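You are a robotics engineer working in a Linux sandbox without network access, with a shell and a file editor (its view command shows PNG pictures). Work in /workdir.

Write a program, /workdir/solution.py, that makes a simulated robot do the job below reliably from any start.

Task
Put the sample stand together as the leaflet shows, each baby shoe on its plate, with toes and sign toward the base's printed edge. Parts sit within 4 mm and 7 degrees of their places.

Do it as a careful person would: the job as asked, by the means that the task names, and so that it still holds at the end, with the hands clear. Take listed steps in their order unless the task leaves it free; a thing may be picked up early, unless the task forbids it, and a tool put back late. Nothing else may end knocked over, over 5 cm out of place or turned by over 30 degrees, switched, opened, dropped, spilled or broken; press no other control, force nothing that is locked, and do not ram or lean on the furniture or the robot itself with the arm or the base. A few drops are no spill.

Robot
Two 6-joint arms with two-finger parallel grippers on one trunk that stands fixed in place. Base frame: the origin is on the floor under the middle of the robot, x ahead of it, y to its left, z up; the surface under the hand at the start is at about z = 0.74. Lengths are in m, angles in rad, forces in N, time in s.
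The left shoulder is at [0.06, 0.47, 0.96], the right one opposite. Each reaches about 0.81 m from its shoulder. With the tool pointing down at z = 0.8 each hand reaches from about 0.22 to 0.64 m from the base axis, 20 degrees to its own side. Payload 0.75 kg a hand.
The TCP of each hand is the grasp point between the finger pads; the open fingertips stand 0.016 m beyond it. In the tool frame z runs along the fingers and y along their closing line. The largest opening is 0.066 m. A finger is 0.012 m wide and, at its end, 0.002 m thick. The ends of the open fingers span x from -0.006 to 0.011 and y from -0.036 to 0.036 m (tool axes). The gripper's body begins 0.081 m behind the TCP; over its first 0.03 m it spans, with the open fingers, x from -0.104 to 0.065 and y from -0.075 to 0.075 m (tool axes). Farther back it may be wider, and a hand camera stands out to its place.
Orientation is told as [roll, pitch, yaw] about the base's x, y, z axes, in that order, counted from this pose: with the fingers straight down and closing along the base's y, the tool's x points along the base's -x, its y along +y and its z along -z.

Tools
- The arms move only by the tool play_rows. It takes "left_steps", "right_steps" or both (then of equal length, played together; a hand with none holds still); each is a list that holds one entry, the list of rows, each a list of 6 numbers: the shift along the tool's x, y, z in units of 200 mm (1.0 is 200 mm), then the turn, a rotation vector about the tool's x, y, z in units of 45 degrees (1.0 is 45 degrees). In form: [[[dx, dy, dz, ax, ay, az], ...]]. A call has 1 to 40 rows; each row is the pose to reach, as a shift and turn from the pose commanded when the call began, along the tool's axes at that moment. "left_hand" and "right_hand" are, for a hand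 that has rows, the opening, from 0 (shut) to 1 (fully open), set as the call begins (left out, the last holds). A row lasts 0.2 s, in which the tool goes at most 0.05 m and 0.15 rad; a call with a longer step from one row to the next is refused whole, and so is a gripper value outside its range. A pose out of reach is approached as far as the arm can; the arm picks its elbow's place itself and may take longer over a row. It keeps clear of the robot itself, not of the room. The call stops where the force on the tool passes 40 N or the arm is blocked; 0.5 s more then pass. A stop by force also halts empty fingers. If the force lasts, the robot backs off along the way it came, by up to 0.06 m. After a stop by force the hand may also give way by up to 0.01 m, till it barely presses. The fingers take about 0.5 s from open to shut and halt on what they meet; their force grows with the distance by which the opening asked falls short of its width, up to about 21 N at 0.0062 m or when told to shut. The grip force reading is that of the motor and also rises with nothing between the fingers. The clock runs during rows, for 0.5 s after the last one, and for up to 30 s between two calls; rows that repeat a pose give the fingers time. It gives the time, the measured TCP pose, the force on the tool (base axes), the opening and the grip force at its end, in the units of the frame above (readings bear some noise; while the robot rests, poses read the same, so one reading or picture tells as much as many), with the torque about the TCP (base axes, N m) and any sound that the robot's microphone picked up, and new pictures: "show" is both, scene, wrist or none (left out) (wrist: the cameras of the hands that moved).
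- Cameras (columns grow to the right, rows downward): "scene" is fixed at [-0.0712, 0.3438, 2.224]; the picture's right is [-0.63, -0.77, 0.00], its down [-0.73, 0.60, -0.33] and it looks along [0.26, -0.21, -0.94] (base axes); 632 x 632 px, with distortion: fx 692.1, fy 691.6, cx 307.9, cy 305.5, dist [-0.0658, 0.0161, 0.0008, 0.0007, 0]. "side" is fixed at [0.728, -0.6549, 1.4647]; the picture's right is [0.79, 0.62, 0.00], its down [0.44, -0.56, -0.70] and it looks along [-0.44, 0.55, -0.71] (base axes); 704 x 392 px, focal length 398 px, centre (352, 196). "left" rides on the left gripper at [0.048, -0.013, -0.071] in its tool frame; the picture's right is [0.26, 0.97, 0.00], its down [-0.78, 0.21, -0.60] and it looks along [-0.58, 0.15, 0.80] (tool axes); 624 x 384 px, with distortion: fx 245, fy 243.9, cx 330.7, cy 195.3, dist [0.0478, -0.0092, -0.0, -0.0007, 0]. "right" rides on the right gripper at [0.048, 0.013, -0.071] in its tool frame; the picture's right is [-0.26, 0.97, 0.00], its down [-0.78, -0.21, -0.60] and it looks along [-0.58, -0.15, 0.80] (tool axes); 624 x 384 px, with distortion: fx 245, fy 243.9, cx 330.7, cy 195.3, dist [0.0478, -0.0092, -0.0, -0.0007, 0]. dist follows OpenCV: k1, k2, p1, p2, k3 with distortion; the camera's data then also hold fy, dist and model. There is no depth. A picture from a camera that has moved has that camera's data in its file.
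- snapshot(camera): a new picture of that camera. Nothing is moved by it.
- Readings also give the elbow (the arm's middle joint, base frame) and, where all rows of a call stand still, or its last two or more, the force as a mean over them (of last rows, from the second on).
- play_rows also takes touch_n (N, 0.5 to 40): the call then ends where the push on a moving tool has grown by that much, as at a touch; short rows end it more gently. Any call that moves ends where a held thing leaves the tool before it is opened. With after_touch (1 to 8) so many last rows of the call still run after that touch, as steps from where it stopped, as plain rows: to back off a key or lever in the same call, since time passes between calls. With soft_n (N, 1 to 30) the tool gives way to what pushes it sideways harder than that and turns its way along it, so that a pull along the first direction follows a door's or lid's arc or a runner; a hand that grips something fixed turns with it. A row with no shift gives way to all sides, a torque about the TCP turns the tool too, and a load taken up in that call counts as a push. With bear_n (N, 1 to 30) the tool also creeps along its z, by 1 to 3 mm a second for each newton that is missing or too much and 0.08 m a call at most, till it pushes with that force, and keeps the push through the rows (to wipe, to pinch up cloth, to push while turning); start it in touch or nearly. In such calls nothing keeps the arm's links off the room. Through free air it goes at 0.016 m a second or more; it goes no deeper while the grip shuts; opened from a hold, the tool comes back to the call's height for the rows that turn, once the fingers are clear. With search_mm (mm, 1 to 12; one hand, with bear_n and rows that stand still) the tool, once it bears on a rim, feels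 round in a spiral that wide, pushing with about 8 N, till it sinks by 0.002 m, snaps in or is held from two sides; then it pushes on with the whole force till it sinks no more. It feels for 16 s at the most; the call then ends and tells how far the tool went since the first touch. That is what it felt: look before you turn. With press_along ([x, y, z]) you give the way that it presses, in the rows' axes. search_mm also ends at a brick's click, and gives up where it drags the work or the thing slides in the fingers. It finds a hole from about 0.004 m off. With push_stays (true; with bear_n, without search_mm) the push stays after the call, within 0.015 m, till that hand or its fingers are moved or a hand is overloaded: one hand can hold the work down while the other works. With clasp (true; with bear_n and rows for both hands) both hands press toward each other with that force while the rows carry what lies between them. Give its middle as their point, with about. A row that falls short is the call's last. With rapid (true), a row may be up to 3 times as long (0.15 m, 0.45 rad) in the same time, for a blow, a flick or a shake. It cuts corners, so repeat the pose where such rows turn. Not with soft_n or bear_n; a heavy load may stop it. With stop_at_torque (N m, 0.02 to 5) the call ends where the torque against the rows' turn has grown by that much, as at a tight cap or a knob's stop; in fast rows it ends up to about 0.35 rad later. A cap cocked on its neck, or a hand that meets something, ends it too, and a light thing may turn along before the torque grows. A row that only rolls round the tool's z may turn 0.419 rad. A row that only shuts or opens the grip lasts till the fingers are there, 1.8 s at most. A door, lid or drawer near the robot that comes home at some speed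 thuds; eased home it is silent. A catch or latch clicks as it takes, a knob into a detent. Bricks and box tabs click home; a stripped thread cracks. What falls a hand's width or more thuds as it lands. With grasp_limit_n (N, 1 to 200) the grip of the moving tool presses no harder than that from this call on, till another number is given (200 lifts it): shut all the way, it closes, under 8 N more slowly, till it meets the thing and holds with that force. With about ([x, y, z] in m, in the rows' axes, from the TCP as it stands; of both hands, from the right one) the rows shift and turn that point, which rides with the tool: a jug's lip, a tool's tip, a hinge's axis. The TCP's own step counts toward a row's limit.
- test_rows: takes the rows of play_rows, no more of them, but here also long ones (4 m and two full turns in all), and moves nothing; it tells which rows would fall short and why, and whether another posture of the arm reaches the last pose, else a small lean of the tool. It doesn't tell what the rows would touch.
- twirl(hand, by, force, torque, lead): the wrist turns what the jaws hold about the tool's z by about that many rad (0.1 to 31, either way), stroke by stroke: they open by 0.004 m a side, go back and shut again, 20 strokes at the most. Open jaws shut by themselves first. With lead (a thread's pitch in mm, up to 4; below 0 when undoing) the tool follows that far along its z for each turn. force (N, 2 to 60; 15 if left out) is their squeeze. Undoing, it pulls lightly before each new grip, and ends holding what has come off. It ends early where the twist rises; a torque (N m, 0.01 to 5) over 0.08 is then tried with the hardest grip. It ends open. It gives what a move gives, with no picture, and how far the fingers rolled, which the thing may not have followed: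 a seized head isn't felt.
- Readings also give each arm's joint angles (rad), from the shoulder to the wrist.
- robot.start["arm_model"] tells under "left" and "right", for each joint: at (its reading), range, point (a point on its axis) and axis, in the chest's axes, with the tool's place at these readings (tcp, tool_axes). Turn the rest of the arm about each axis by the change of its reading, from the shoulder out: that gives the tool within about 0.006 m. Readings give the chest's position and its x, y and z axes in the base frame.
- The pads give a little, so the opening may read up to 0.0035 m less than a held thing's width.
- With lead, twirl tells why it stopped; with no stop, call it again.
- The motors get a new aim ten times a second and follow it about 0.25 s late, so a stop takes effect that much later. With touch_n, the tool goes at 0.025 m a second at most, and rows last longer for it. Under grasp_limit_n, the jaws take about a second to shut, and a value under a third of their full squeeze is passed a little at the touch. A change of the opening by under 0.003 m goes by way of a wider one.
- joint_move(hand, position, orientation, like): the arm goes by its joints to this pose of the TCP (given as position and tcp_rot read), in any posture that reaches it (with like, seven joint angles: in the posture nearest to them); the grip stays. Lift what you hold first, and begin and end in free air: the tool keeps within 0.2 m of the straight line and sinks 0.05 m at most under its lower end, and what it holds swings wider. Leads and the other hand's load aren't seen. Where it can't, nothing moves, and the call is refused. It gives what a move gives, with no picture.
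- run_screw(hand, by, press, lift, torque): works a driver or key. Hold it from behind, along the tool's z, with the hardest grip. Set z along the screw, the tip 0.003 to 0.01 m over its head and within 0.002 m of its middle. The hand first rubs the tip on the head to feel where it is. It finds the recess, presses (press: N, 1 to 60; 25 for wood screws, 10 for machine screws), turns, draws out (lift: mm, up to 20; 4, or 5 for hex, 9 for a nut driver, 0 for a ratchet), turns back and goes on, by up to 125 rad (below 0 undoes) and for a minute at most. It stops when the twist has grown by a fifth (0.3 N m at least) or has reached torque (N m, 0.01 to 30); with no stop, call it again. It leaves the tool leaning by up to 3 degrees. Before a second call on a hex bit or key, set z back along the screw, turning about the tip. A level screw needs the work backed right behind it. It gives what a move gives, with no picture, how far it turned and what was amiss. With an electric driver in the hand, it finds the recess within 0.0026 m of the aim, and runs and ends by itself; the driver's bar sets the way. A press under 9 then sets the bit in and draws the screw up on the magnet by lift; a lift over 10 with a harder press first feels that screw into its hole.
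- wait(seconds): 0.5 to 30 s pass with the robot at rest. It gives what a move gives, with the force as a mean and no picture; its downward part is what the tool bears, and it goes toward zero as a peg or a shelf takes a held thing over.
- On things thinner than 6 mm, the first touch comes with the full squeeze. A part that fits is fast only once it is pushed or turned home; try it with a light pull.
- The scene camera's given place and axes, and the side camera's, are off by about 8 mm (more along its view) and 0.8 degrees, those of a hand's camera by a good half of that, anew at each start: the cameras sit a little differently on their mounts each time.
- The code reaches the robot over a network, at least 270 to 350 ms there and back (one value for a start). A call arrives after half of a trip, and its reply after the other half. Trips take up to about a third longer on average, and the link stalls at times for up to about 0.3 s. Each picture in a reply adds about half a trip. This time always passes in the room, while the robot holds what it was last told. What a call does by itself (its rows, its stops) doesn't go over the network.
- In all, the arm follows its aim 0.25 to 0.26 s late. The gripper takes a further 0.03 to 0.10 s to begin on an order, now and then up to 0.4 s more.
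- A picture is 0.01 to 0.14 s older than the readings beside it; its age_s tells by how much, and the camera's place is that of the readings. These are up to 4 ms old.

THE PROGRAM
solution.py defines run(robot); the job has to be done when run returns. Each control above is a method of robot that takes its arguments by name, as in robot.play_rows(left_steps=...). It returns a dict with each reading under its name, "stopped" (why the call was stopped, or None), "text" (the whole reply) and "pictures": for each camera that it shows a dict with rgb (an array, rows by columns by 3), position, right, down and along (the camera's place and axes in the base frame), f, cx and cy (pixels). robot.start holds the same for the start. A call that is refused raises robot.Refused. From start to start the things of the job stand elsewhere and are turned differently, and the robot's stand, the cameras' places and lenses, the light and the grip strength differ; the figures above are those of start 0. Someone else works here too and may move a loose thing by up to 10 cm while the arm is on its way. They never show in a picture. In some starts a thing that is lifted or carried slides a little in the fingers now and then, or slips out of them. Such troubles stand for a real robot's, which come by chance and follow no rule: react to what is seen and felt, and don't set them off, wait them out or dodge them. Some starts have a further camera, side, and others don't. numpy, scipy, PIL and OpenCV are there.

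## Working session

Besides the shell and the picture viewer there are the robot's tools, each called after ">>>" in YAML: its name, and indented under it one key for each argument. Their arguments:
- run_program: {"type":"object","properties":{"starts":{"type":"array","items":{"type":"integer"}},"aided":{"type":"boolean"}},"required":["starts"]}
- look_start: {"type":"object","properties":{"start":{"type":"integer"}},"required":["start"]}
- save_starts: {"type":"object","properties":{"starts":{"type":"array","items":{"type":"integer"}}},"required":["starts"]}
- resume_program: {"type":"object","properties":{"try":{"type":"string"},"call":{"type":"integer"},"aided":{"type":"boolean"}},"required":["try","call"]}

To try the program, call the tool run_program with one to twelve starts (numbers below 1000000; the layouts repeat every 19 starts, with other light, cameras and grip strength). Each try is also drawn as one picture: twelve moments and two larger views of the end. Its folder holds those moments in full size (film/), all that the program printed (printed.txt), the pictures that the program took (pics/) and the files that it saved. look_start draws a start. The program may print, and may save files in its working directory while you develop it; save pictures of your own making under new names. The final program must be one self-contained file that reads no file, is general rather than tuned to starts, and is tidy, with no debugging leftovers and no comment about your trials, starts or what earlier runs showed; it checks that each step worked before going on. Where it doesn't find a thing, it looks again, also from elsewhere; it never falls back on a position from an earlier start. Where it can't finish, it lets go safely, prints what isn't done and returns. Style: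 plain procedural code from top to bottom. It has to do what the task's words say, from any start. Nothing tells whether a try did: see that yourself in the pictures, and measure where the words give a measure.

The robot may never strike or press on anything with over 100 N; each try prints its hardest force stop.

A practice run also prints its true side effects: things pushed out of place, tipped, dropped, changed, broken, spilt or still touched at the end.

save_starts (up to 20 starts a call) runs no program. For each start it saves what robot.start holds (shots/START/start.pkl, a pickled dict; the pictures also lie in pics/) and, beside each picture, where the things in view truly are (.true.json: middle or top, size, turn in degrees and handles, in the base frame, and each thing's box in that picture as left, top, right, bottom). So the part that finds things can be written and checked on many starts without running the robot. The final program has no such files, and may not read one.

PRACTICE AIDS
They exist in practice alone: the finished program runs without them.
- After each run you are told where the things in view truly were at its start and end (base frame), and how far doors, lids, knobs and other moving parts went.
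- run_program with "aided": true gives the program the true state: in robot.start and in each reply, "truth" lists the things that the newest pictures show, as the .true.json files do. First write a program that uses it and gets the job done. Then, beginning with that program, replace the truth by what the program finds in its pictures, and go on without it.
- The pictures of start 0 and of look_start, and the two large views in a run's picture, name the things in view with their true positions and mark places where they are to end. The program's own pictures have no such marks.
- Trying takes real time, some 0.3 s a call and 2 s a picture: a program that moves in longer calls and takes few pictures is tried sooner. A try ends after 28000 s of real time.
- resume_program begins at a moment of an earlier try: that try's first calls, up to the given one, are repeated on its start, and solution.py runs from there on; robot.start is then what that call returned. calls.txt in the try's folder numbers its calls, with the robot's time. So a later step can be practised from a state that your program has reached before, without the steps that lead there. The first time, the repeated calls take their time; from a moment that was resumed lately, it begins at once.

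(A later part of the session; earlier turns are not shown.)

```bash
cd /workdir && cat src/d_vision.py
```

```text
# ---------------------------------------------------------------- pictures

COARSE, GAMMA = 4, 2.2
PEDESTAL = np.array([[(-0.4, -0.64, TABLE), (0.21, 0.64, 0.86)]])


def add_camera(name, picture, arm):
    axes, _, back = np.linalg.svd(np.c_[picture["right"], picture["down"], picture["along"]])
    place = pose(axes @ back, picture["position"])
    if arm:
        camera = add_node(name, arm, inverse(where(arm)) @ place, spread(0.009, (0.005, 0.005, 0.008)))
    else:
        camera = add_node(name, None, place, spread(0.012, (0.007, 0.007, 0.015)))
    camera.focal = np.array([picture["f"], picture.get("fy", picture["f"])])
    camera.centre = np.array([picture["cx"], picture["cy"]])
    camera.bend = np.array(picture.get("dist", np.zeros(5)), float)
    camera.size = np.array(picture["rgb"].shape[1::-1])
    camera.white = np.percentile(picture["rgb"].reshape(-1, 3), 80, axis=0)
    grid = np.stack(np.meshgrid(*[np.arange(0, n, COARSE) + (COARSE - 1) / 2 for n in camera.size]), -1)
    flat = cv2.undistortPoints(((grid - camera.centre) / camera.focal).reshape(-1, 1, 2), np.eye(3), camera.bend)
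    camera.rays, camera.grid = unit(np.c_[flat[:, 0], np.ones(len(flat))]), grid.shape[:2]
    WORLD.cameras[name] = camera
    return camera


def project(camera, points):
    depth = np.maximum(points[..., 2], 1e-4)
    x, y = points[..., 0] / depth, points[..., 1] / depth
    k1, k2, p1, p2, k3 = camera.bend
    r2 = np.minimum(x * x + y * y, 3.0)
    gain = 1 + r2 * (k1 + r2 * (k2 + r2 * k3))
    bent = [x * gain + 2 * p1 * x * y + p2 * (r2 + 2 * x * x), y * gain + p1 * (r2 + 2 * y * y) + 2 * p2 * x * y]
    return np.clip(np.stack(bent, -1), -9, 9) * camera.focal + camera.centre


def in_frame(camera, points, border=3):
    pixels = project(camera, points)
    return (points[..., 2] > 0.02) & (pixels > border).all(-1) & (pixels < camera.size - 1 - border).all(-1)


def sample(image, pixels):
    pixels = pixels.astype(np.float32)
    return cv2.remap(image, pixels[..., 0], pixels[..., 1], cv2.INTER_LINEAR, borderMode=cv2.BORDER_REPLICATE)


def enter_solid(planes, eye, rays, grow=0.0):
    """How far along each ray a convex solid begins; infinite where it is missed."""
    closing = rays @ planes[:, :3].T
    reach = (grow - planes[:, :3] @ eye - planes[:, 3]) / np.where(np.abs(closing) < 1e-12, 1e-12, closing)
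    enter, leave = np.where(closing < 0, reach, -9).max(-1), np.where(closing >= 0, reach, 9).min(-1)
    return np.where((enter < leave) & (leave > 0), enter, np.inf)


def enter_boxes(boxes, eye, rays, grow=0.0):
    ends = (boxes + [[-grow], [grow]] - eye)[:, :, None] / np.where(np.abs(rays) < 1e-12, 1e-12, rays)
    enter, leave = ends.min(1).max(-1), ends.max(1).min(-1)
    return np.where((enter < leave) & (leave > 0), enter, np.inf).min(0)


def enter_things(blockers, eye, rays):
    """How far along each ray the first of these shapes begins; they are given with their frames."""
    depth = np.full(len(rays), np.inf)
    for shape, frame in blockers:
        start, ways = apply(inverse(frame), eye[None])[0], rays @ frame[:3, :3]
        near = np.flatnonzero(enter_boxes(shape.boxes, start, ways, 0.002) < 9)
        for planes in shape.planes if len(near) else ():
            depth[near] = np.minimum(depth[near], enter_solid(planes, start, ways[near], 0.0008 + shape.slack))
    return depth


def enter_fingers(camera_in_hand, width, rays, grow):
    frames = [shift(y=-width / 2) @ np.diag([1, side, 1, 1]) @ camera_in_hand for side in (1, -1)]
    return np.min([enter_solid(planes, frame[:3, 3], rays @ frame[:3, :3].T, grow)
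                   for frame in frames for planes in FINGER.planes], 0)


def enter_balls(centres, radii, eye, rays):
    along = rays @ (centres - eye).T
    inside = radii**2 - np.sum((centres - eye) ** 2, 1) + along**2
    return np.where((along > 0) & (inside > 0), along - np.sqrt(np.abs(inside)), np.inf).min(-1)


def arm_balls(side, q):
    """Centres and radii of balls that cover an arm behind its fingers."""
    frames = links(side, q)
    shoulder, elbow, wrist, tcp = [frames[j][..., :3, 3] for j in (1, 2, 3, 6)]
    centres = [shoulder + (elbow - shoulder) * t for t in np.linspace(0, 1, 6)]
    centres += [elbow + (wrist - elbow) * t for t in np.linspace(0.15, 1, 7)]
    centres += [tcp + frames[6][..., :3, :3] @ p for p in np.array(
        [(0, 0, -0.15), (0, 0.04, -0.105), (0, -0.04, -0.105), (-0.07, 0, -0.115), (0.045, 0, -0.09)])]
    return np.stack(centres, -2), np.array([0.065] * 6 + [0.05] * 7 + [0.045, 0.04, 0.04, 0.045, 0.03])


def make_view(camera, picture):
    """A picture with what is needed to use it later: where the robot shows in it, and how far away."""
    eye = where(camera)
    rays = camera.rays @ eye[:3, :3].T
    depth = np.full(len(rays), 9.0) if camera.parent else np.minimum(enter_boxes(PEDESTAL, eye[:3, 3], rays, 0.005), 9)
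    for arm in WORLD.arms.values():
        own = camera.parent is arm
        depth = np.minimum(depth, enter_fingers(relative(camera, arm), arm.width, camera.rays, 0.0007 if own else 0.004))
        if not own:
            depth = np.minimum(depth, enter_balls(*arm_balls(arm.side, true_joints(arm)), eye[:3, 3], rays))
    depth = depth.reshape(camera.grid).astype(np.float32)
    hidden = cv2.dilate((depth < 9).astype(np.float32), np.ones((2, 2)), anchor=(0, 0))
    return Bag(camera=camera, rgb=picture["rgb"], q=camera.parent.q if camera.parent else None, eye=eye,
               hidden=cv2.resize(hidden, None, fx=COARSE, fy=COARSE), depth=cv2.erode(depth, np.ones((5, 5))))


def covered(view, pixels, distance):
    """From 0 to 1: whether the robot hides what lies at these pixels, so far from the camera."""
    return sample(view.hidden, pixels) * (sample(view.depth, (pixels - (COARSE - 1) / 2) / COARSE) < distance)


def view_pose(view):
    arm = view.camera.parent
    if arm is None or np.all(view.q == arm.q):
        return where(view.camera)
    return forward(arm.side, view.q + arm.error[:6]) @ view.camera.local


def smooth(view):
    """The picture in linear light, where a blurred edge is steepest at its true place."""
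    if getattr(WORLD, "smoothed", (None,))[0] is not view:
        WORLD.smoothed = view, cv2.GaussianBlur(view.rgb.astype(np.float32) ** GAMMA, (0, 0), 0.7)
    return WORLD.smoothed[1]


def likeness(rgb, camera, colour):
    """From 0 to 1: how well these pixels fit a colour, given by name or by its index for each."""
    ranges = RANGES[HUES.index(colour) if isinstance(colour, str) else colour]
    level = np.log((rgb + 8) / (camera.white.astype(np.float32) + 8))
    out = 1
    for k, value in enumerate((level[..., 0] - level[..., 1], level[..., 2] - level[..., 1], level[..., 1])):
        out = out * np.clip(1 - np.maximum(ranges[..., k, 0] - value, value - ranges[..., k, 1]) / COLOUR_FADE[k], 0, 1)
    return out


# ---------------------------------------------------------------- fitting outlines

FINE = 0.5
# A glossy face that is seen at less than this angle mirrors the room, and so doesn't show.
MIRRORS = {"black": 0.11, "wood": 0.07}
# The share of its outline that has to lie on edges of its colour for a thing to count as seen.
NEEDED_SUPPORT = {"white": 0.25, "paper": 0.15, "wood": 0.4, "plate": 0.3, "black": 0.35, "slate": 0.3,
                  "sign": 0.3, "yellow": 0.33, "pink": 0.33, "blue": 0.33}


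def pixel_lines(camera, placed, points, directions, outward):
    """Edge points in a picture: pixel, outward normal, and how a twist moves them along it."""
    pixels = project(camera, apply(placed, points))
    slope = np.stack([project(camera, apply(placed, points + axis * 1e-5)) - pixels for axis in (X, Y, Z)], -1) / 1e-5
    along = (slope @ directions[..., None])[..., 0]
    normals = unit(np.c_[along[:, 1], -along[:, 0]])
    normals *= np.where(np.sum((slope @ outward[..., None])[..., 0] * normals, 1) < 0, -1, 1)[:, None]
    pull = (normals[:, None] @ slope)[:, 0]
    return Bag(pixels=pixels, normals=normals, pull=np.c_[np.cross(points, pull), pull],
               scale=np.linalg.norm(pull, axis=1), distance=np.linalg.norm(apply(placed, points), axis=1))


def first_hit(shape, eye, rays):
    """How far along each ray a shape begins, and its colour there; -1 where it is missed."""
    if shape.mesh is None:
        depth = np.min([enter_solid(planes, eye, rays) for planes in shape.planes], 0)
        return depth, np.where(depth < 9, HUES.index(shape.colour), -1)
    corners = shape.mesh[0] - eye
    walls = np.cross(np.roll(corners, -1, 1), corners)
    volume = np.sum(walls[:, 0] * corners[:, 2], 1)
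    a, b, c = [rays.astype(np.float32) @ walls[volume > 0, k].T.astype(np.float32) for k in range(3)]
    depth = np.where((a > 0) & (b > 0) & (c > 0), volume[volume > 0] / (np.abs(a + b + c) + 1e-15), np.inf)
    return depth.min(1), np.where(depth.min(1) < 9, shape.mesh[1][volume > 0][depth.argmin(1)], -1)


def outline(view, shape, placed, blockers):
    """The edges of a shape that should show, at a pose in the camera; None if hardly any do."""
    edges, eye = shape.edges, inverse(placed)[:3, 3]
    facing = np.array([np.sum(edges[:, k:k + 3] * unit(eye - edges[:, :3]), 1) for k in (6, 9)])
    left, right = facing > MIRRORS.get(shape.colour, 0)
    index = np.flatnonzero((left != right) | (left & (edges[:, 12] > 0)))
    index = index[in_frame(view.camera, apply(placed, edges[index, :3]))]
    if len(index) < 6:
        return None
    points, directions, sides, left, right = edges[index, :3], edges[index, 3:6], shape.sides[index], left[index], right[index]
    by_left, rays = left & ~(right & (sides[:, 1] < sides[:, 0])), points - eye
    outward = unit(np.cross(rays, directions)) * np.where(by_left, 1, -1)[:, None]
    hues, beyond = np.where(by_left[:, None], sides, sides[:, ::-1]).T
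    depth, behind = first_hit(shape, eye, rays + outward * 0.0004 * (left != right)[:, None])
    outer = (hues != np.where(left == right, beyond, behind)) | ((left != right) & (facing[:, index].min(0) > 0))
    keep = (depth > 0.995) & (outer | (edges[index, 12] > 0)) & (np.abs(np.sum(unit(rays) * directions, 1)) < 0.96)
    keep &= covered(view, project(view.camera, apply(placed, points))[None], np.linalg.norm(rays, axis=1))[0] < 0.01
    keep[keep] = enter_things(blockers, 0 * Z, apply(placed, points[keep])) > 1
    if keep.sum() < 6:
        return None
    lines = pixel_lines(view.camera, placed, points[keep], directions[keep], outward[keep])
    lines.outer, lines.hues, lines.polar, lines.slack = outer[keep], hues[keep], -(shape.colour == "white"), shape.slack
    gaps = np.linalg.norm(lines.pixels[:, None] - lines.pixels, axis=2)
    # A post is told by its ends, which are only a small part of its outline.
    ends = (shape.high[2] > 3 * shape.high[0] + 0.02) & (np.abs(directions[keep, 2]) < 0.5) & (shape.mesh is None)
    lines.weight = np.where(ends, 2.5, 1) / np.exp(-(gaps / 3) ** 2).sum(1)
    return lines


def edge_profiles(view, lines, reach):
    """Along each line's normal: the strength of the edge, and how much it looks like the thing's."""
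    steps = np.arange(-reach - 4, reach + 4.01, FINE)
    pixels = lines.pixels[:, None] + lines.normals[:, None] * steps[:, None]
    beside = lines.normals[:, None, ::-1] * (1.2, -1.2)
    light = sum(sample(smooth(view), pixels + k * beside) for k in (-1, 0, 1)) / 3
    rgb = light ** (1 / GAMMA)
    change = (rgb[:, 10:-6] - rgb[:, 6:-10]) / (rgb[:, 8:-8].mean(2, keepdims=True) * 0.5 + 0.25 * view.camera.white.mean())
    slope = np.linalg.norm(light[:, 10:-6] - light[:, 6:-10], axis=2)
    if lines.polar:
        strength = np.maximum(lines.polar * change.mean(2), 0)
    else:
        strength = np.sqrt((change**2).mean(2) + 3 * change.var(2))
    hidden = cv2.dilate(covered(view, pixels, lines.distance[:, None]), np.ones((1, 5)))[:, 8:-8] > 0.3
    hidden |= ((pixels < 1) | (pixels > view.camera.size - 2)).any(2)[:, 8:-8]
    strength[hidden] = 0
    like = likeness(rgb, view.camera, lines.hues[:, None])
    contrast = np.clip(like[:, 3:-13] - 0.7 * like[:, 13:-3], 0, 1)
    peak = strength / (cv2.dilate(strength, np.ones((1, 7))) + 1e-6)
    worth = np.where(lines.outer[:, None], 0.3 + 0.7 * contrast, 0.3)
    return (strength, slope), np.where(hidden, 0.12, worth * peak**2 * strength**2 / (strength**2 + 0.06**2))


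def search_twist(lines, score, mean, cov):
    """The twist, near mean, that lays the most lines on edges: random trials that close in."""
    middle, rows = score.shape[1] // 2, np.arange(len(score))
    prior, root, centre = np.linalg.inv(cov), np.linalg.cholesky(cov) * 1.3, mean
    for _ in range(9):
        trials = centre + RANDOM.standard_normal((500, 6)) @ root.T
        trials[0] = centre
        moved = trials @ lines.pull.T
        blur = max(0.6, 0.3 * np.sqrt(moved.var(0).mean())) / FINE
        soft = cv2.GaussianBlur(cv2.dilate(score, np.ones((1, 2 * int(blur * 0.7) + 1))), (int(blur * 2.5) * 2 + 1, 1), blur * 0.7)
        index = np.clip(np.rint(moved / FINE).astype(int) + middle, 0, score.shape[1] - 1)
        total = soft[rows, index] @ lines.weight - 0.15 * np.sum((trials - mean) @ prior * (trials - mean), 1)
        best = trials[np.argsort(-total)[:30]]
        centre = best[:10].mean(0)
        root = np.linalg.cholesky(np.cov(best.T) + 0.1 * root @ root.T)
    return centre


def nearest_edges(edges, score, expected, gate):
    """For each line: the offset of the best edge near the expected one, and its score."""
    strength, slope = edges
    steps = (np.arange(score.shape[1]) - score.shape[1] // 2) * FINE
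    peaks = (strength >= cv2.dilate(strength, np.ones((1, 5)))) & (strength > 0.025)
    peaks[:, :2] = peaks[:, -2:] = False
    worth = np.where(peaks, score, 0) * np.exp(-0.5 * ((steps - expected[:, None]) / gate[:, None]) ** 2)
    rows, best = np.arange(len(score))[:, None], worth.argmax(1)[:, None]
    around = np.clip(best + np.arange(-4, 5), 0, len(steps) - 1)
    mass = np.maximum(slope[rows, around] - 0.6 * slope[rows, around[:, 2:7]].max(1, keepdims=True), 1e-9)
    mass *= np.array([0.3, 1, 1, 1, 1, 1, 1, 1, 0.3])
    offset = np.sum(mass * steps[around], 1) / mass.sum(1)
    return offset, worth[rows, best][:, 0] * (strength[rows, around[:, 2:7]].min(1) > 0)


def fit_lines(view, lines_at, cov):
    """Fit edges to a picture. lines_at(twist) gives them; cov is the doubt about that twist."""
    twist, prior = np.zeros(6), np.linalg.inv(cov)
    for stage in range(4):
        lines = lines_at(twist)
        if lines is None:
            return None
        wide = np.sqrt(np.sum(lines.pull @ cov * lines.pull, 1)).mean()
        reach = int(np.clip(3 * wide / (1, 5, 20, 40)[stage], 4, 60))
        edges, score = edge_profiles(view, lines, reach)
        step = np.zeros(6)
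        if stage == 0 and wide > 0.7:
            twist = search_twist(lines, score, twist, cov)
            continue
        noise = np.hypot(0.3, lines.slack * lines.scale)
        # A last unknown takes up edges that all look a little too far out or in.
        pull = np.c_[lines.pull, noise * lines.outer]
        for gate in (3.0, 2.5, 2.0) if stage == 1 else (2.0, 2.0):
            offset, worth = nearest_edges(edges, score, lines.pull @ step[:6], gate * noise + 0.3)
            miss = (offset - pull[:, :len(step)] @ step) / noise
            weight = lines.weight * np.minimum(worth * 2.5, 1) / (1 + (miss / 2) ** 2) / noise**2 * 0.4
            total = pull.T @ (pull * weight[:, None]) + np.diag(np.r_[np.zeros(6), 1.5])
            total[:6, :6] += prior
            step = np.linalg.solve(total, pull.T @ (weight * offset) - np.r_[prior @ twist, 0])
        twist = to_twist(from_twist(twist) @ from_twist(step))
    full = np.where(lines.outer, 1, 0.3) * lines.weight
    # The support counts edges of the right colour; the firmness counts edges of any colour.
    firmness = np.average(np.minimum(worth * np.where(lines.outer, 2.5, 4), 1), weights=np.where(lines.outer, 1, 0.6) * lines.weight)
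    return Bag(twist=twist, cov=np.linalg.inv(total)[:6, :6], size=full.sum(),
               support=worth @ lines.weight / full.sum(), firmness=firmness, surprise=twist @ prior @ twist)


def blockers_of(*left_out):
    return [(t.shape, where(t)) for t in WORLD.things.values() if t.known and t not in left_out]


def take_in(h, cov, fit):
    """Kalman update from a fit that began with the doubt cov."""
    gain = np.linalg.solve(cov, h @ WORLD.cov).T
    correct(gain @ fit.twist)
    WORLD.cov = WORLD.cov - gain @ (cov - fit.cov) @ gain.T
    WORLD.cov = (WORLD.cov + WORLD.cov.T) / 2


def track(view, thing):
    """Measure a thing in a view. True if it is there, False if not, None if the view can't tell."""
    camera = view.camera
    h, placed = sensitivity(thing, camera), relative(thing, camera)
    cov = h @ WORLD.cov @ h.T + np.diag(spread(0.002, thing.shape.slack) ** 2)
    blockers = [(shape, inverse(where(camera)) @ frame) for shape, frame in blockers_of(thing)]
    fit = thing.fit = fit_lines(view, lambda twist: outline(view, thing.shape, placed @ from_twist(twist), blockers), cov)
    if fit is None or fit.size < 8:
        return None
    if fit.support < NEEDED_SUPPORT[thing.shape.colour] or fit.surprise > 45:
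        return False if fit.size > 16 else None
    take_in(h, cov, fit)
    return True


def finger_lines(camera, width, twist):
    points, directions, outward = [], [], []
    for (a, b, out), count in zip(FINGER_EDGES, (14, 16, 4)):
        for side in ((1, 1, 1), (1, -1, 1)):
            points += list((np.linspace(a, b, count) + width / 2 * Y) * side)
            directions += [unit(np.subtract(b, a)) * side] * count
            outward += [out * side] * count
    placed = inverse(camera.local) @ from_twist(twist)
    keep = in_frame(camera, apply(placed, np.array(points)))
    lines = pixel_lines(camera, placed, *[np.array(a)[keep] for a in (points, directions, outward)])
    lines.outer, lines.hues, lines.weight = keep[keep], np.full(keep.sum(), HUES.index("dark")), np.ones(keep.sum())
    lines.polar, lines.slack = 1, 0.00005
    return lines


def track_fingers(arm, picture):
    """Measure the empty fingers: that tells how the camera sits on the hand."""
    camera = arm.camera
    view = Bag(camera=camera, rgb=picture["rgb"], hidden=np.zeros((2, 2), np.float32), depth=np.zeros((2, 2), np.float32))
    h = sensitivity(arm, camera)
    cov = h @ WORLD.cov @ h.T + np.diag(spread(0.002, 0.0002) ** 2)
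    fit = fit_lines(view, lambda twist: finger_lines(camera, arm.width, twist), cov)
    if fit.support > 0.35:
        take_in(h, cov, fit)
    return fit.support > 0.35


def guess_white(views):
    """Till the base is found, take the brightest parts of each camera's pictures as its white."""
    for camera in {view.camera for view in views}:
        pixels = np.vstack([view.rgb[::3, ::3].reshape(-1, 3) for view in views if view.camera is camera]).astype(float)
        camera.white = np.median(pixels[pixels.sum(1) >= np.percentile(pixels.sum(1), 90)], 0)


def balance_white(view, base):
    """Take the base's top as the camera's white."""
    grid = np.array([(x, y, BASE_TOP) for x in np.linspace(-0.135, 0.135, 14) for y in np.linspace(-0.05, 0.09, 8)])
    points = apply(inverse(view_pose(view)) @ where(base), grid)
    pixels = project(view.camera, points[in_frame(view.camera, points)])[None]
    if pixels.shape[1] > 40:
        rgb = sample(view.rgb, pixels)[0][sample(view.hidden, pixels)[0] < 0.01]
        if len(rgb) > 40:
            view.camera.whites = getattr(view.camera, "whites", []) + [np.median(rgb, 0)]
            view.camera.white = np.median(view.camera.whites, 0)
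```

```bash
cd /workdir && cat src/e_find.py
```

```text
# ---------------------------------------------------------------- finding things

TABLE_AREA = np.array([(0.19, -0.62), (0.93, 1.0)])
UPRIGHT = np.eye(4)
STANDS_AT = {"sign": 0.006}
# The directions, in its own axes, that may point down once a part has fallen.
FALLS_ON = {"post": [(0, -1, 0)], "plate": [(0, 0.05, 1)], "sign": [(0, 1, 0)],
            "shoe": [(1, -0.08, 0), (-1, -0.08, 0), (0.4, 0.5, 0.77), (-0.4, 0.5, 0.77)]}


def rests_of(kind):
    """How a thing may rest: first as it stands at the start, then fallen, on the table or on the base."""
    lying = []
    for down in FALLS_ON.get(kind.split()[-1], ()):
        rest = pose(Rotation.align_vectors([-Z], [down])[0].as_matrix())
        corners = apply(rest, SHAPES[kind].corners)
        lying.append(shift(*-(corners.min(0) + corners.max(0))[:2] / 2, -corners[:, 2].min()) @ rest)
    return [shift(z=STANDS_AT.get(kind, 0))] + lying + [shift(z=BASE_TOP) @ rest for rest in [UPRIGHT] + lying if lying]


def add_thing(name, kind):
    thing = WORLD.things[name] = add_node(name, None, np.eye(4), spread(1e-3, 1e-3))
    thing.kind, thing.shape, thing.seen = kind, SHAPES[kind], None
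    thing.known, thing.lost, thing.placed = False, False, False
    thing.troubles, thing.puts, thing.misses, thing.sightings, thing.failures = 0, 0, 0, 0, []
    return thing


def middle(thing):
    return apply(where(thing), (thing.shape.low + thing.shape.high)[None] / 2)[0]


def known_depths(view, eye, colour):
    """For each pixel, how far one sees past the known things; nowhere past those of this colour."""
    rays = view.camera.rays @ eye[:3, :3].T
    depth = np.full(len(rays), 9.0)
    for thing in WORLD.things.values():
        if thing.known and thing.kind != "leaflet":
            carried = view.camera.parent and rides_on(thing, view.camera.parent)
            frame = inverse(eye @ relative(thing, view.camera) if carried else where(thing))
            bounds = np.array([(thing.shape.low, thing.shape.high)])
            start, ways = apply(frame, eye[None, :3, 3])[0], rays @ frame[:3, :3].T
            near = np.flatnonzero(enter_boxes(bounds, start, ways, 0.003) < 9)
            enter = enter_boxes(thing.shape.boxes, start, ways[near], 0.003)
            depth[near] = np.minimum(depth[near], np.where((enter < 9) & (thing.shape.colour == colour), 0, enter))
    return cv2.resize(depth.reshape(view.camera.grid).astype(np.float32), None, fx=COARSE, fy=COARSE)


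def colour_evidence(views, colour):
    return [(view, view_pose(view), likeness(smooth(view) ** (1 / GAMMA), view.camera, colour).astype(np.float32),
             known_depths(view, view_pose(view), colour)) for view in views]


def colour_layer(evidence, points):
    """How far the views agree that these points have the colour."""
    total, weight = 0.003, 0.01
    for view, eye, like, depth in evidence:
        seen = apply(inverse(eye), points)
        pixels, distance = project(view.camera, seen), np.linalg.norm(seen, axis=-1)
        clear = (seen[..., 2] > 0.03) & (pixels > 1).all(-1) & (pixels < view.camera.size - 2).all(-1)
        clear &= (sample(view.hidden, pixels) < 0.1) & (sample(depth, pixels) > distance - 0.006)
        share = clear * np.minimum(1, (0.3 / distance) ** 2)
        total, weight = total + share * sample(like, pixels), weight + share
    return (total / weight).astype(np.float32)


def likely_places(shape, rest, evidence, area, count):
    """Poses at which a shape, resting like this on the table, best fills a patch of its colour."""
    corners = apply(rest, shape.corners)
    radius, foot, top = np.hypot(*corners[:, :2].T).max(), max(corners[:, 2].min(), 0), corners[:, 2].max()
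    cell = 0.008 if radius > 0.15 else 0.004
    xs, ys = [np.arange(low - radius - 0.02, high + radius + 0.02, cell) for low, high in area.T]
    half = int(radius / cell) + 5
    heights = list(foot + (top - foot) * np.array([0.1, 0.37, 0.63, 0.9] if top - foot > 0.04 else [0.7]))
    heights += [top + 0.015] * int(top - foot > 0.04)
    layers = [colour_layer(evidence, np.stack(np.meshgrid(xs, ys, [TABLE + z]), -1)[:, :, 0]) for z in heights]
    patch = np.stack(np.meshgrid(*[np.arange(-half, half + 1) * cell] * 2, [0.0]), -1)[:, :, 0]
    cuts = []
    for z in heights:
        local = apply(inverse(rest), patch + Z * min(z, top - 0.003))
        inside = np.min([(local @ p[:, :3].T + p[:, 3]).max(-1) for p in shape.planes], 0) < cell / 2
        cuts.append(inside.astype(np.float32))
    yaws, scores = np.arange(0, 360, 10 if radius > 0.03 else 30), []
    for yaw in yaws:
        spin, score = cv2.getRotationMatrix2D((half, half), -float(yaw), 1), 0
        for z, layer, cut in zip(heights, layers, cuts):
            inside = cv2.warpAffine(cut, spin, cut.shape)
            ring = cv2.dilate(inside, np.ones((9, 9))) - cv2.dilate(inside, np.ones((3, 3)))
            kernel = -inside / (inside.sum() + 1e-6) / 2 if z > top else inside / (inside.sum() + 1e-6) - ring / (ring.sum() + 1e-6)
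            score = score + cv2.filter2D(layer, -1, kernel)
        scores.append(score / min(len(heights), 4))
    scores = np.array(scores)
    scores[:, (ys < area[0, 1]) | (ys > area[1, 1])] = scores[:, :, (xs < area[0, 0]) | (xs > area[1, 0])] = 0
    places, gap = [], int(np.clip(radius * 0.4, 0.02, 0.06) / cell)
    for _ in range(count):
        k, row, column = np.unravel_index(scores.argmax(), scores.shape)
        if scores[k, row, column] < 0.12:
            break
        places.append((scores[k, row, column], shift(xs[column], ys[row], TABLE) @ turn(Z, np.radians(yaws[k])), rest))
        scores[:, max(row - gap, 0):row + gap + 1, max(column - gap, 0):column + gap + 1] = 0
    return places


def remember():
    return WORLD.cov.copy(), [(n, n.parent, (n.error if n.side else n.local).copy(), n.side and n.q) for n in WORLD.nodes]


def recall(memory):
    WORLD.cov = memory[0].copy()
    for node, parent, value, q in memory[1]:
        node.parent = parent
        if node.side:
            node.error, node.q = value.copy(), q
        else:
            node.local = value.copy()


def track_in(views, thing):
    """Measure a thing in earlier views. Gives how well it fits them, from 0 to 1."""
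    now = {arm.side: arm.q for arm in WORLD.arms.values()}
    fitted, size = 0.0, 4.0
    for view in views:
        if view.camera.parent:
            set_joints(view.camera.parent, view.q)
        seen = track(view, thing)
        if seen is not None:
            share = min(thing.fit.size, 40)
            fitted, size = fitted + share * thing.fit.support * (1 if seen else 0.5), size + share
    for side, q in now.items():
        set_joints(WORLD.arms[side], q)
    return fitted / size


def best_views(views, shape, place, count):
    """The views that show most of a shape at this place, and from different sides."""
    worth, sides, chosen = [], [], []
    for view in views:
        placed = inverse(view_pose(view)) @ place
        points = apply(placed, shape.edges[::7, :3])
        clear = in_frame(view.camera, points) & (sample(view.hidden, project(view.camera, points)[None])[0] < 0.1)
        worth.append(clear.mean() ** 2 / np.linalg.norm(points.mean(0)))
        sides.append(unit(inverse(placed)[:3, 3]))
    worth = np.where(np.array(worth) > 0.15, worth, 0)
    while len(chosen) < count and worth.any():
        best = worth.argmax()
        chosen.append(views[best])
        worth *= 1 - 0.5 * np.exp(-np.sum((sides - sides[best]) ** 2, 1) / 0.2)
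        worth[best] = 0
    return chosen


def face_sign(sign, views):
    """Turn the sign round if its purple face shows on the side taken for its back."""
    grid, front = np.array([(x, 0, z) for x in np.linspace(-0.065, 0.065, 9) for z in np.linspace(0.02, 0.064, 5)]), 0
    for view in views:
        placed = inverse(view_pose(view)) @ where(sign)
        pixels = project(view.camera, apply(placed, grid))[None]
        clear = in_frame(view.camera, apply(placed, grid)) & (sample(view.hidden, pixels)[0] < 0.1)
        like = likeness(sample(view.rgb, pixels)[0].astype(np.float32), view.camera, "sign")
        eye = inverse(placed)[:3, 3] - grid.mean(0)
        front -= (like - 0.3) @ clear * eye[1] / np.linalg.norm(eye) ** 3
    if front < 0:
        change = np.eye(len(WORLD.cov))
        change[sign.at, sign.at] = adjoint(turn(Z, np.pi))
        sign.local, WORLD.cov = sign.local @ turn(Z, np.pi), change @ WORLD.cov @ change.T


def is_sunk(thing):
    """Whether a thing reaches well into the base or the table."""
    base, points = WORLD.things["base"], apply(where(thing), skin(thing.shape)[:, :3])
    return min(points[:, 2].min() - TABLE, box_gaps(apply(inverse(where(base)), points), base.shape.boxes).min()) < -0.008


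def locate(thing, views, area=TABLE_AREA, fallen=False, hints=()):
    """Search views for a thing and take in the best place that holds up. False if none does.

    A fallen thing may lean on something, or be at one of the poses hinted at.
    """
    was_known, thing.known = thing.known, False
    evidence, rests = colour_evidence(views, thing.shape.colour), rests_of(thing.kind)[:None if fallen else 1]
    places = [p for rest in rests for p in likely_places(thing.shape, rest, evidence, area, 3)]
    places = sorted(places, key=lambda p: -p[0])[:2 + len(rests)]
    before, trials, centre = remember(), [], shift(*(thing.shape.low + thing.shape.high) / 2)

    def try_pose(guess, sigmas, about, chosen, bonus, may_sink=not fallen):
        relocate(thing, None, guess, spread(0, 0))
        loosen(thing, sigmas, about)
        support = track_in(chosen, thing) + bonus
        if may_sink or not is_sunk(thing):
            trials.append(Bag(support=support, memory=remember(), place=thing.local, chosen=chosen, bonus=bonus))
            trials.sort(key=lambda trial: -trial.support)
        recall(before)

    for score, spot, rest in places:
        chosen, upright = best_views(views, thing.shape, spot @ rest, 3 + fallen), rest[2, 2] > 0.99
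        guesses = shift(np.arange(-3, 4) * 0.013) if thing.kind == "rack" else turn(Z, (0, np.pi))
        if upright and "post" in thing.kind:
            guesses = turn(Z, np.radians(range(0, 180 if thing.kind == "sign post" else 90, 30)))
        lean, height = (0.002, 0.004 if thing.kind in POST_LENGTH else 0.0003) if upright else (0.12, 0.005)
        swing, slide = 0.15 if "post" in thing.kind else 0.08, 0.012 if thing.kind == "base" else 0.005
        for guess in guesses:
            sigmas = spread((lean, lean, swing), (slide, slide, height))
            try_pose(spot @ guess @ rest, sigmas, inverse(rest), chosen, 0.3 * (score - places[0][0]))
    for hint in hints:
        try_pose(hint, spread(0.08, 0.005), centre, best_views(views, thing.shape, hint, 4), 0, True)
    # A plate has nearly the same outline whichever way up it lies.
    flips = [turn(axis, np.pi) for axis in (X, Y, Z, Y) if thing.kind == "plate"] + [UPRIGHT] * 4
    for leaders in (4, 2) if fallen and len(rests) > 1 else ():
        for trial, flip in product(trials[:leaders], flips):
            guess = trial.place @ centre @ flip @ from_twist(RANDOM.normal(0, spread(0.15, 0.003))) @ inverse(centre)
            try_pose(shift(z=RANDOM.uniform(0, 0.012)) @ guess, spread(0.12, 0.005), centre, trial.chosen, trial.bonus)
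    found = bool(trials) and trials[0].support > NEEDED_SUPPORT[thing.shape.colour] + 0.08
    thing.known = was_known or found
    if found:
        recall(trials[0].memory)
        thing.misses = 0
        if thing.kind == "sign":
            face_sign(thing, views)
    return found


def tell_posts_apart(views):
    """The posts differ in length alone: name each by the length that fits it best."""
    names, before, fits = list(POST_LENGTH), remember(), np.zeros((3, 3))
    posts = [WORLD.things[name] for name in names]
    for i, post in enumerate(posts):
        chosen = best_views(views, SHAPES["long post"], where(post), 4)
        for j, name in enumerate(names):
            post.shape = SHAPES[name]
            relocate(post, None, shift(z=TABLE + 0.002 - post.local[2, 3]) @ post.local, spread((0.002, 0.002, 0.1), 0.003))
            fits[i, j] = track_in(chosen, post)
            recall(before)
        post.shape = SHAPES[post.kind]
    for post, j in zip(posts, linear_sum_assignment(-fits)[1]):
        post.name, post.kind, post.shape = names[j], names[j], SHAPES[names[j]]
        WORLD.things[post.name] = post


def track_all(views, thing):
    """Measure a thing in the views just taken, and note whether it is there. Gives how well it fits."""
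    verdicts, support = [], 0
    for view in views:
        if np.linalg.norm(middle(thing) - where(view.camera)[:3, 3]) < (0.6 if thing.kind == "base" else 0.42):
            verdicts.append(track(view, thing))
            if verdicts[-1]:
                support += thing.fit.firmness if holder_of(thing) else thing.fit.support
    thing.sightings = verdicts.count(True)
    thing.seen = True if thing.sightings else False if False in verdicts else None
    return support


def track_afresh(views, thing, guesses, sigmas, about=UPRIGHT, loyalty=0.0):
    """Measure a thing that may have moved, from several guesses at its pose in its parent.

    With loyalty, it is taken not to have moved unless a guess fits better by that much, nor to
    have moved far unless that fits better again.
    """
    before, best, trials = remember(), (0, None), [(guess, sigmas, -loyalty / 2) for guess in guesses]
    if loyalty:
        trials += [(thing.local, share * sigmas, bonus * loyalty) for share, bonus in ((0, 1), (1, 0), (3, -2))]
    for (guess, looseness, bonus), first in product(trials, range(len(views))):
        thing.local = guess
        loosen(thing, looseness, about)
        support = track_all(views[first:] + views[:first], thing)
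        if support and support + bonus > best[0]:
            best = support + bonus, remember(), thing.fit, thing.sightings
        recall(before)
    if best[1]:
        recall(best[1])
        thing.fit, thing.sightings, thing.seen, thing.misses = *best[2:], True, 0
    return bool(best[1])


def locate_leaflet(leaflet, view):
    """Find the leaning sheet in the scene picture: it is the patch with dark print on white."""
    grey = view.rgb.astype(np.float32).mean(2)
    paper = cv2.morphologyEx(grey, cv2.MORPH_CLOSE, np.ones((7, 7)))
    ink = cv2.GaussianBlur((grey < 0.8 * paper).astype(np.float32), (0, 0), 4)
    clear = view.hidden < 0.1
    bright = np.clip(paper / np.percentile(paper[clear & (ink > 0.1)], 85) * 4 - 2.8, 0, 1)
    like = np.where(clear, cv2.GaussianBlur(bright * (0.35 + np.minimum(ink * 8, 0.65)), (0, 0), 1.5), 0.3).astype(np.float32)
    grid = np.array([(x, y, 0) for x in np.linspace(-1.1, 1.1, 12) for y in np.linspace(-1.14, 1.14, 9)])
    inside = np.abs(grid).max(1) < 1
    points, weight = apply(SHEET, grid * (0.21, 0.1485, 0) + (0, 0.1485, 0)), np.where(inside, 1 / inside.sum(), -0.7 / (~inside).sum())
    centre, span = np.array([0.7, 0.2, -np.pi / 2]), np.array([0.3, 0.9, 0.8])
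    for batches in (15, 2, 1, 1):
        x, y, yaw = (centre + span * RANDOM.uniform(-1, 1, (2000 * batches, 3))).T
        places = shift(x, y, TABLE) @ turn(Z, yaw)
        scores = np.concatenate([sample(like, project(view.camera, apply(inverse(view.eye) @ some, points))) @ weight
                                 for some in np.split(places, batches)])
        centre, span = np.array([x, y, yaw])[:, scores.argmax()], np.minimum(span / 2, (0.05, 0.05, 0.2))
    if scores.max() > 0.3:
        relocate(leaflet, None, places[scores.argmax()], spread((0.005, 0.002, 0.05), (0.02, 0.02, 0.001)))
        leaflet.known = True
        track(view, leaflet)
    return leaflet.known
```

```bash
cd /workdir && cat src/h_look.py
```

```text
# ---------------------------------------------------------------- looking


def take_view(arm, reply=None):
    return make_view(arm.camera, (reply or WORLD.robot.snapshot(camera=arm.side))["pictures"][arm.side])


def scene_view():
    return make_view(WORLD.cameras["scene"], WORLD.robot.snapshot(camera="scene")["pictures"]["scene"])


def look(arm, reply=None, skip=None):
    """Take a picture with a hand's camera, and the other's if that watches; measure all that is near."""
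    views = ([take_view(other_arm(arm))] if arm.watched else []) + [take_view(arm, reply)]
    eye = where(arm.camera)[:3, 3]
    for thing in sorted(WORLD.things.values(), key=lambda t: np.linalg.norm(middle(t) - eye) - (t.kind == "base")):
        thing.seen = None
        if thing.known and thing is not skip and thing.kind != "block":
            track_all(views, thing)
            thing.misses = 0 if thing.seen else thing.misses + (thing.seen is False and not holder_of(thing))
            if thing.kind == "base" and thing.sightings == len(views) == 1:
                balance_white(views[0], thing)
    return views


def shows(arm, tcp, points, width):
    """For hand poses and points in the room: whether the camera would see them, and from how far."""
    seen = apply(inverse(tcp @ arm.camera.local), points)
    clear = in_frame(arm.camera, seen, 8)
    clear[clear] = enter_fingers(arm.camera.local, width, seen[clear], 0.002) > 1
    return clear, np.linalg.norm(seen, axis=-1)


def unblocked(arm, tcp, points, subjects):
    """Whether neither the other arm nor a thing hides these points, which lie on the subjects."""
    eye, other = (tcp @ arm.camera.local)[:3, 3], other_arm(arm)
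    rays = points - eye
    behind = enter_balls(*robot_balls(other.side, true_joints(other), other.width), eye, unit(rays))
    return (behind > np.linalg.norm(rays, axis=1)) & (enter_things(blockers_of(*subjects), eye, rays) > 1)


def choose_viewpoint(arm, points, distances, worth, subjects, judge):
    """A posture from which the camera sees as many of the points as it can; None if there is none.

    judge gives a factor for each posture and its line of sight.
    """
    count = 3000
    worth = np.broadcast_to(worth, len(points)) / np.broadcast_to(worth, len(points)).sum()
    targets = points[RANDOM.choice(len(points), count, p=worth)]
    tcp = turn(Z, RANDOM.uniform(-np.pi, np.pi, count)) @ turn(Y, RANDOM.normal(0.1, 0.5, count))
    tcp = tcp @ turn(X, RANDOM.normal(0, 0.3, count)) @ TOOL_DOWN
    sight = (tcp @ arm.camera.local)[:, :3, :3] @ unit(np.array([0, -0.35, 1]))
    tcp[:, :3, 3] = targets - sight * RANDOM.uniform(*distances, (count, 1)) - tcp[:, :3, :3] @ arm.camera.local[:3, 3]
    q = solve(arm.side, tcp)
    keep = np.flatnonzero((joint_room(q) > 0.1) & (sight[:, 2] < -0.3))[:250]
    if len(keep):
        keep = keep[free_room(arm, q[keep], arm.width, obstacles()) > 0.035]
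    if not len(keep):
        return None
    q, tcp = q[keep], tcp[keep]
    clear, distance = shows(arm, tcp, points, arm.width)
    value = clear * worth * np.minimum(1, distances[1] / distance) ** 3
    value *= ((1 - 0.04 * np.abs(q - true_joints(arm)).max(1)) * judge(q, sight[keep]))[:, None]
    best = np.argsort(-value.sum(1))[:40]
    value = np.array([value[k] @ unblocked(arm, tcp[k], points, subjects) for k in best])
    return q[best[value.argmax()]] if value.max() > 0 else None


def look_at(arm, points, distances, earlier, worth=1.0, subjects=()):
    """Look at points from another side than in the earlier views. Gives the new views."""
    eyes = np.reshape([view.eye[:3, 3] for view in earlier], (-1, 1, 3))

    def novelty(q, sight):
        gaps = np.linalg.norm((forward(arm.side, q) @ arm.camera.local)[:, :3, 3] - eyes, axis=-1)
        return np.prod(1 - 0.6 * np.exp(-(gaps / distances[0] * 1.5) ** 2), 0)

    q = choose_viewpoint(arm, points, distances, worth, subjects, novelty)
    return [] if q is None else look(arm, travel(arm, q, show="wrist", rest=3))


def edge_points(thing, count=60):
    return apply(where(thing), thing.shape.edges[::len(thing.shape.edges) // count + 1, :3])


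def watch(arm, part, seated, mate):
    """Bring the other hand's camera to where it sees a held part and its mate, across the fingers."""
    watcher, hand = other_arm(arm), seated @ inverse(part.local)
    ahead, radii = robot_balls(arm.side, solve(arm.side, np.array([hand, hand @ shift(z=-0.1)])), OPENING, load_of(arm))

    def judge(q, sight):
        balls = robot_balls(watcher.side, q, watcher.width)
        gaps = np.min([ball_gaps(*balls, centres, radii) for centres in ahead], 0)
        return (gaps > 0.055) * (0.3 + np.abs(sight @ hand[:3, 1]))

    groups = [apply(seated @ inverse(where(part)), edge_points(part)), edge_points(mate, 120)]
    worth = [np.exp(-np.linalg.norm(points - seated[:3, 3], axis=1) / 0.06) for points in groups]
    worth = np.concatenate([share / share.sum() for share in worth])
    q = choose_viewpoint(watcher, np.vstack(groups), (0.17, 0.26), worth, (part, mate), judge)
    if q is None:
        q = choose_viewpoint(watcher, np.vstack(groups), (0.26, 0.38), worth, (part, mate), judge)
    if q is not None and plan_travel(watcher, q, watcher.width) is not None:
        travel(watcher, q, rest=3)
        arm.watched = True


def table_points(area, step=0.04):
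    return np.stack(np.meshgrid(*[np.arange(low, high, step) for low, high in area.T], [TABLE + 0.02]), -1).reshape(-1, 3)


def survey(area, count, arms, distances=(0.25, 0.42)):
    """Pictures that between them cover an area of the table."""
    points, views = table_points(area), []
    worth = np.ones(len(points))
    for arm in arms:
        reach = np.hypot(*(points - SHOULDER[arm.side])[:, :2].T)
        for _ in range(count):
            views += look_at(arm, points, distances, views, worth * np.where(reach < 0.8, 1, 0.02))
            clear, distance = shows(arm, where(arm), points, arm.width)
            worth *= 1 - 0.7 * clear * np.minimum(1, distances[1] / distance) ** 3
        if len(arms) > 1:
            park(arm)
    return views


def get_ready(robot):
    """Set up the filter, learn how each camera sits on its hand, and park the arms."""
    WORLD.robot, WORLD.cov, WORLD.nodes = robot, np.zeros((0, 0)), []
    WORLD.arms, WORLD.cameras, WORLD.things, WORLD.base_drawn = {}, {}, {}, False
    # Till things are found, the hands stay above the tallest part and, farther out, the leaflet.
    WORLD.unknown = [(np.array([[(x, -1, 0), (2, y, z)]]), UPRIGHT) for x, y, z in ((0.2, 1.2, 0.93), (0.6, 0.3, 1.01))]
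    for side in SIDES:
        arm = WORLD.arms[side] = add_arm(side, solve(side, read_pose(robot.start, side)))
        arm.camera, arm.lag = add_camera(side, robot.start["pictures"][side], arm), JOINT_LAG.copy()
        arm.width, arm.near, arm.watched = robot.start[side + "_grip_width"], False, False
    for side, arm in WORLD.arms.items():
        get_in_step(arm)
        inward = unit((SHOULDER[side] - where(arm)[:3, 3]) * (1, 1, 0)) * 0.06
        glide(arm, [shift(*inward[:2], max(1.06 - where(arm)[2, 3], 0)) @ where(arm)], 0.03)
        good = 0
        for k, opening in enumerate((0.035, OPENING) * 3):
            posture = PARKED[side] + (0, 0.3, -0.2, 0, -0.2 * (k // 2), 0.3 * (k // 2))
            good += track_fingers(arm, travel(arm, posture, opening, show="wrist", rest=5)["pictures"][side])
            if good >= 2 and opening == OPENING:
                break
        else:
            raise Trouble(f"the {side} camera doesn't show the fingers")


def find_everything():
    """Look the table over till every thing is found."""
    base, leaflet = add_thing("base", "base"), add_thing("leaflet", "leaflet")
    for name in ["sign", "block", *SHOE_PLATES, *PLATE_POSTS, "sign post", "rack", "long post", "medium post", "short post"]:
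        add_thing(name, "plate" if name in PLATE_POSTS else name)
    wanted = [thing for thing in WORLD.things.values() if thing.kind not in ("block", "leaflet")]
    arms, posts, views = list(WORLD.arms.values()), [WORLD.things[name] for name in POST_LENGTH], []
    add_camera("scene", WORLD.robot.start["pictures"]["scene"], None)
    for attempt in range(4):
        views += survey(TABLE_AREA + [(0.04, 0.1), (-0.08, -0.08)], 3 if attempt else 5, arms)
        if not base.known:
            guess_white(views)
        if not base.known and locate(base, views):
            for arm in arms:
                views += look_over(arm, base, 2)
                park(arm)
            for view in best_views(views, base.shape, where(base), len(views)):
                if track_in([view], base) > 0.3:
                    balance_white(view, base)
        if base.known and not leaflet.known:
            view = scene_view()
            if track(view, base):
                balance_white(view, base)
            if locate_leaflet(leaflet, view):
                track_in(best_views(views, leaflet.shape, where(leaflet), 3), leaflet)
        for post in posts if not all(post.known for post in posts) else ():
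            post.known = False
        for thing in wanted:
            if base.known and not thing.known and locate(thing, views):
                track_in(best_views(views, thing.shape, where(thing), 6)[3:], thing)
                place_block(thing)
        if all(thing.known or (thing.kind == "rack" and attempt) for thing in wanted):
            break
    else:
        raise Trouble("not found: " + ", ".join(thing.name for thing in wanted if not thing.known))
    look_closer(posts + [WORLD.things["sign post"]], views)
    WORLD.unknown = [] if leaflet.known else WORLD.unknown[1:]
    WORLD.table_spots = np.array([middle(thing)[:2] for thing in wanted if thing.known])


def around(point, reach):
    return np.clip([point[:2] - reach, point[:2] + reach], *TABLE_AREA)


def nearest_arms(point):
    return sorted(WORLD.arms.values(), key=lambda arm: np.linalg.norm(SHOULDER[arm.side] - point))


def look_closer(posts, views):
    """Thin posts are easily misjudged from afar: look at each from two sides, and find it anew."""
    for post in posts:
        arm = nearest_arms(middle(post))[0]
        make_way(arm)
        views = views + look_over(arm, post, 2, (0.2, 0.3))
    tell_posts_apart(views)
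    locate(WORLD.things["rack"], views)
    for post in posts:
        locate(post, views, around(middle(post), 0.045))


def riders_of(thing):
    return [t for t in WORLD.things.values() if t is not thing and rides_on(t, thing)]


def find_again(thing):
    """Search for a thing that isn't where it was: round about there first, then farther and farther."""
    near, views, blind, arms = middle(thing)[:2], [], WORLD.unknown, nearest_arms(middle(thing))
    top = max(apply(where(t), t.shape.corners)[:, 2].max() for t in [thing] + riders_of(thing))
    ghosts = [(np.array([[(*near - 0.12, 0), (*near + 0.12, top if thing.known else TABLE + 0.08)]]), UPRIGHT)]
    seats = [] if thing.known else goals_of(thing.name)[:1]
    for reach, count, lookers in ((0.13, 2, 1), (0.2, 3, 1), (0.35, 3, 2), (1.5, 5, 2)):
        area, fallen = around(near, reach), not thing.known or reach > 0.15
        WORLD.unknown = blind + ghosts + [(thing.shape.boxes, seat) for seat in seats]
        try:
            make_way(arms[0])
            views += survey(area, count, arms[:lookers], (0.17, 0.3) if reach < 0.3 else (0.25, 0.42))
        finally:
            WORLD.unknown = blind
        views += [scene_view()] if lookers > 1 else []
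        if locate(thing, views, area, fallen, seats):
            if fallen:
                arm = nearest_arms(middle(thing))[0]
                make_way(arm)
                views += look_over(arm, thing, 2, (0.2, 0.3))
                locate(thing, views, around(middle(thing), 0.06), True, [where(thing), *seats])
            place_block(thing)
            return True
    return False


def park(arm):
    arm.watched = other_arm(arm).watched = False
    if np.abs(true_joints(arm) - PARKED[arm.side]).max() > 0.1:
        travel(arm, PARKED[arm.side])


def make_way(arm):
    """Park the other arm; where this one stands in its way, this one goes first."""
    other = other_arm(arm)
    if plan_travel(other, PARKED[other.side], other.width) is None:
        park(arm)
    park(other)


def look_over(arm, thing, count, distances=(0.2, 0.4)):
    views = []
    for _ in range(count):
        views += look_at(arm, edge_points(thing), distances, views, subjects=(thing,))
    return views


def place_block(sign):
    """The block that the sign stands in is right under it."""
    if sign.kind == "sign" and where(sign)[2, 2] > 0.95 and where(sign)[2, 3] < TABLE + 0.015:
        block = WORLD.things["block"]
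        block.local, block.known = shift(z=TABLE - where(sign)[2, 3]) @ where(sign), True
```

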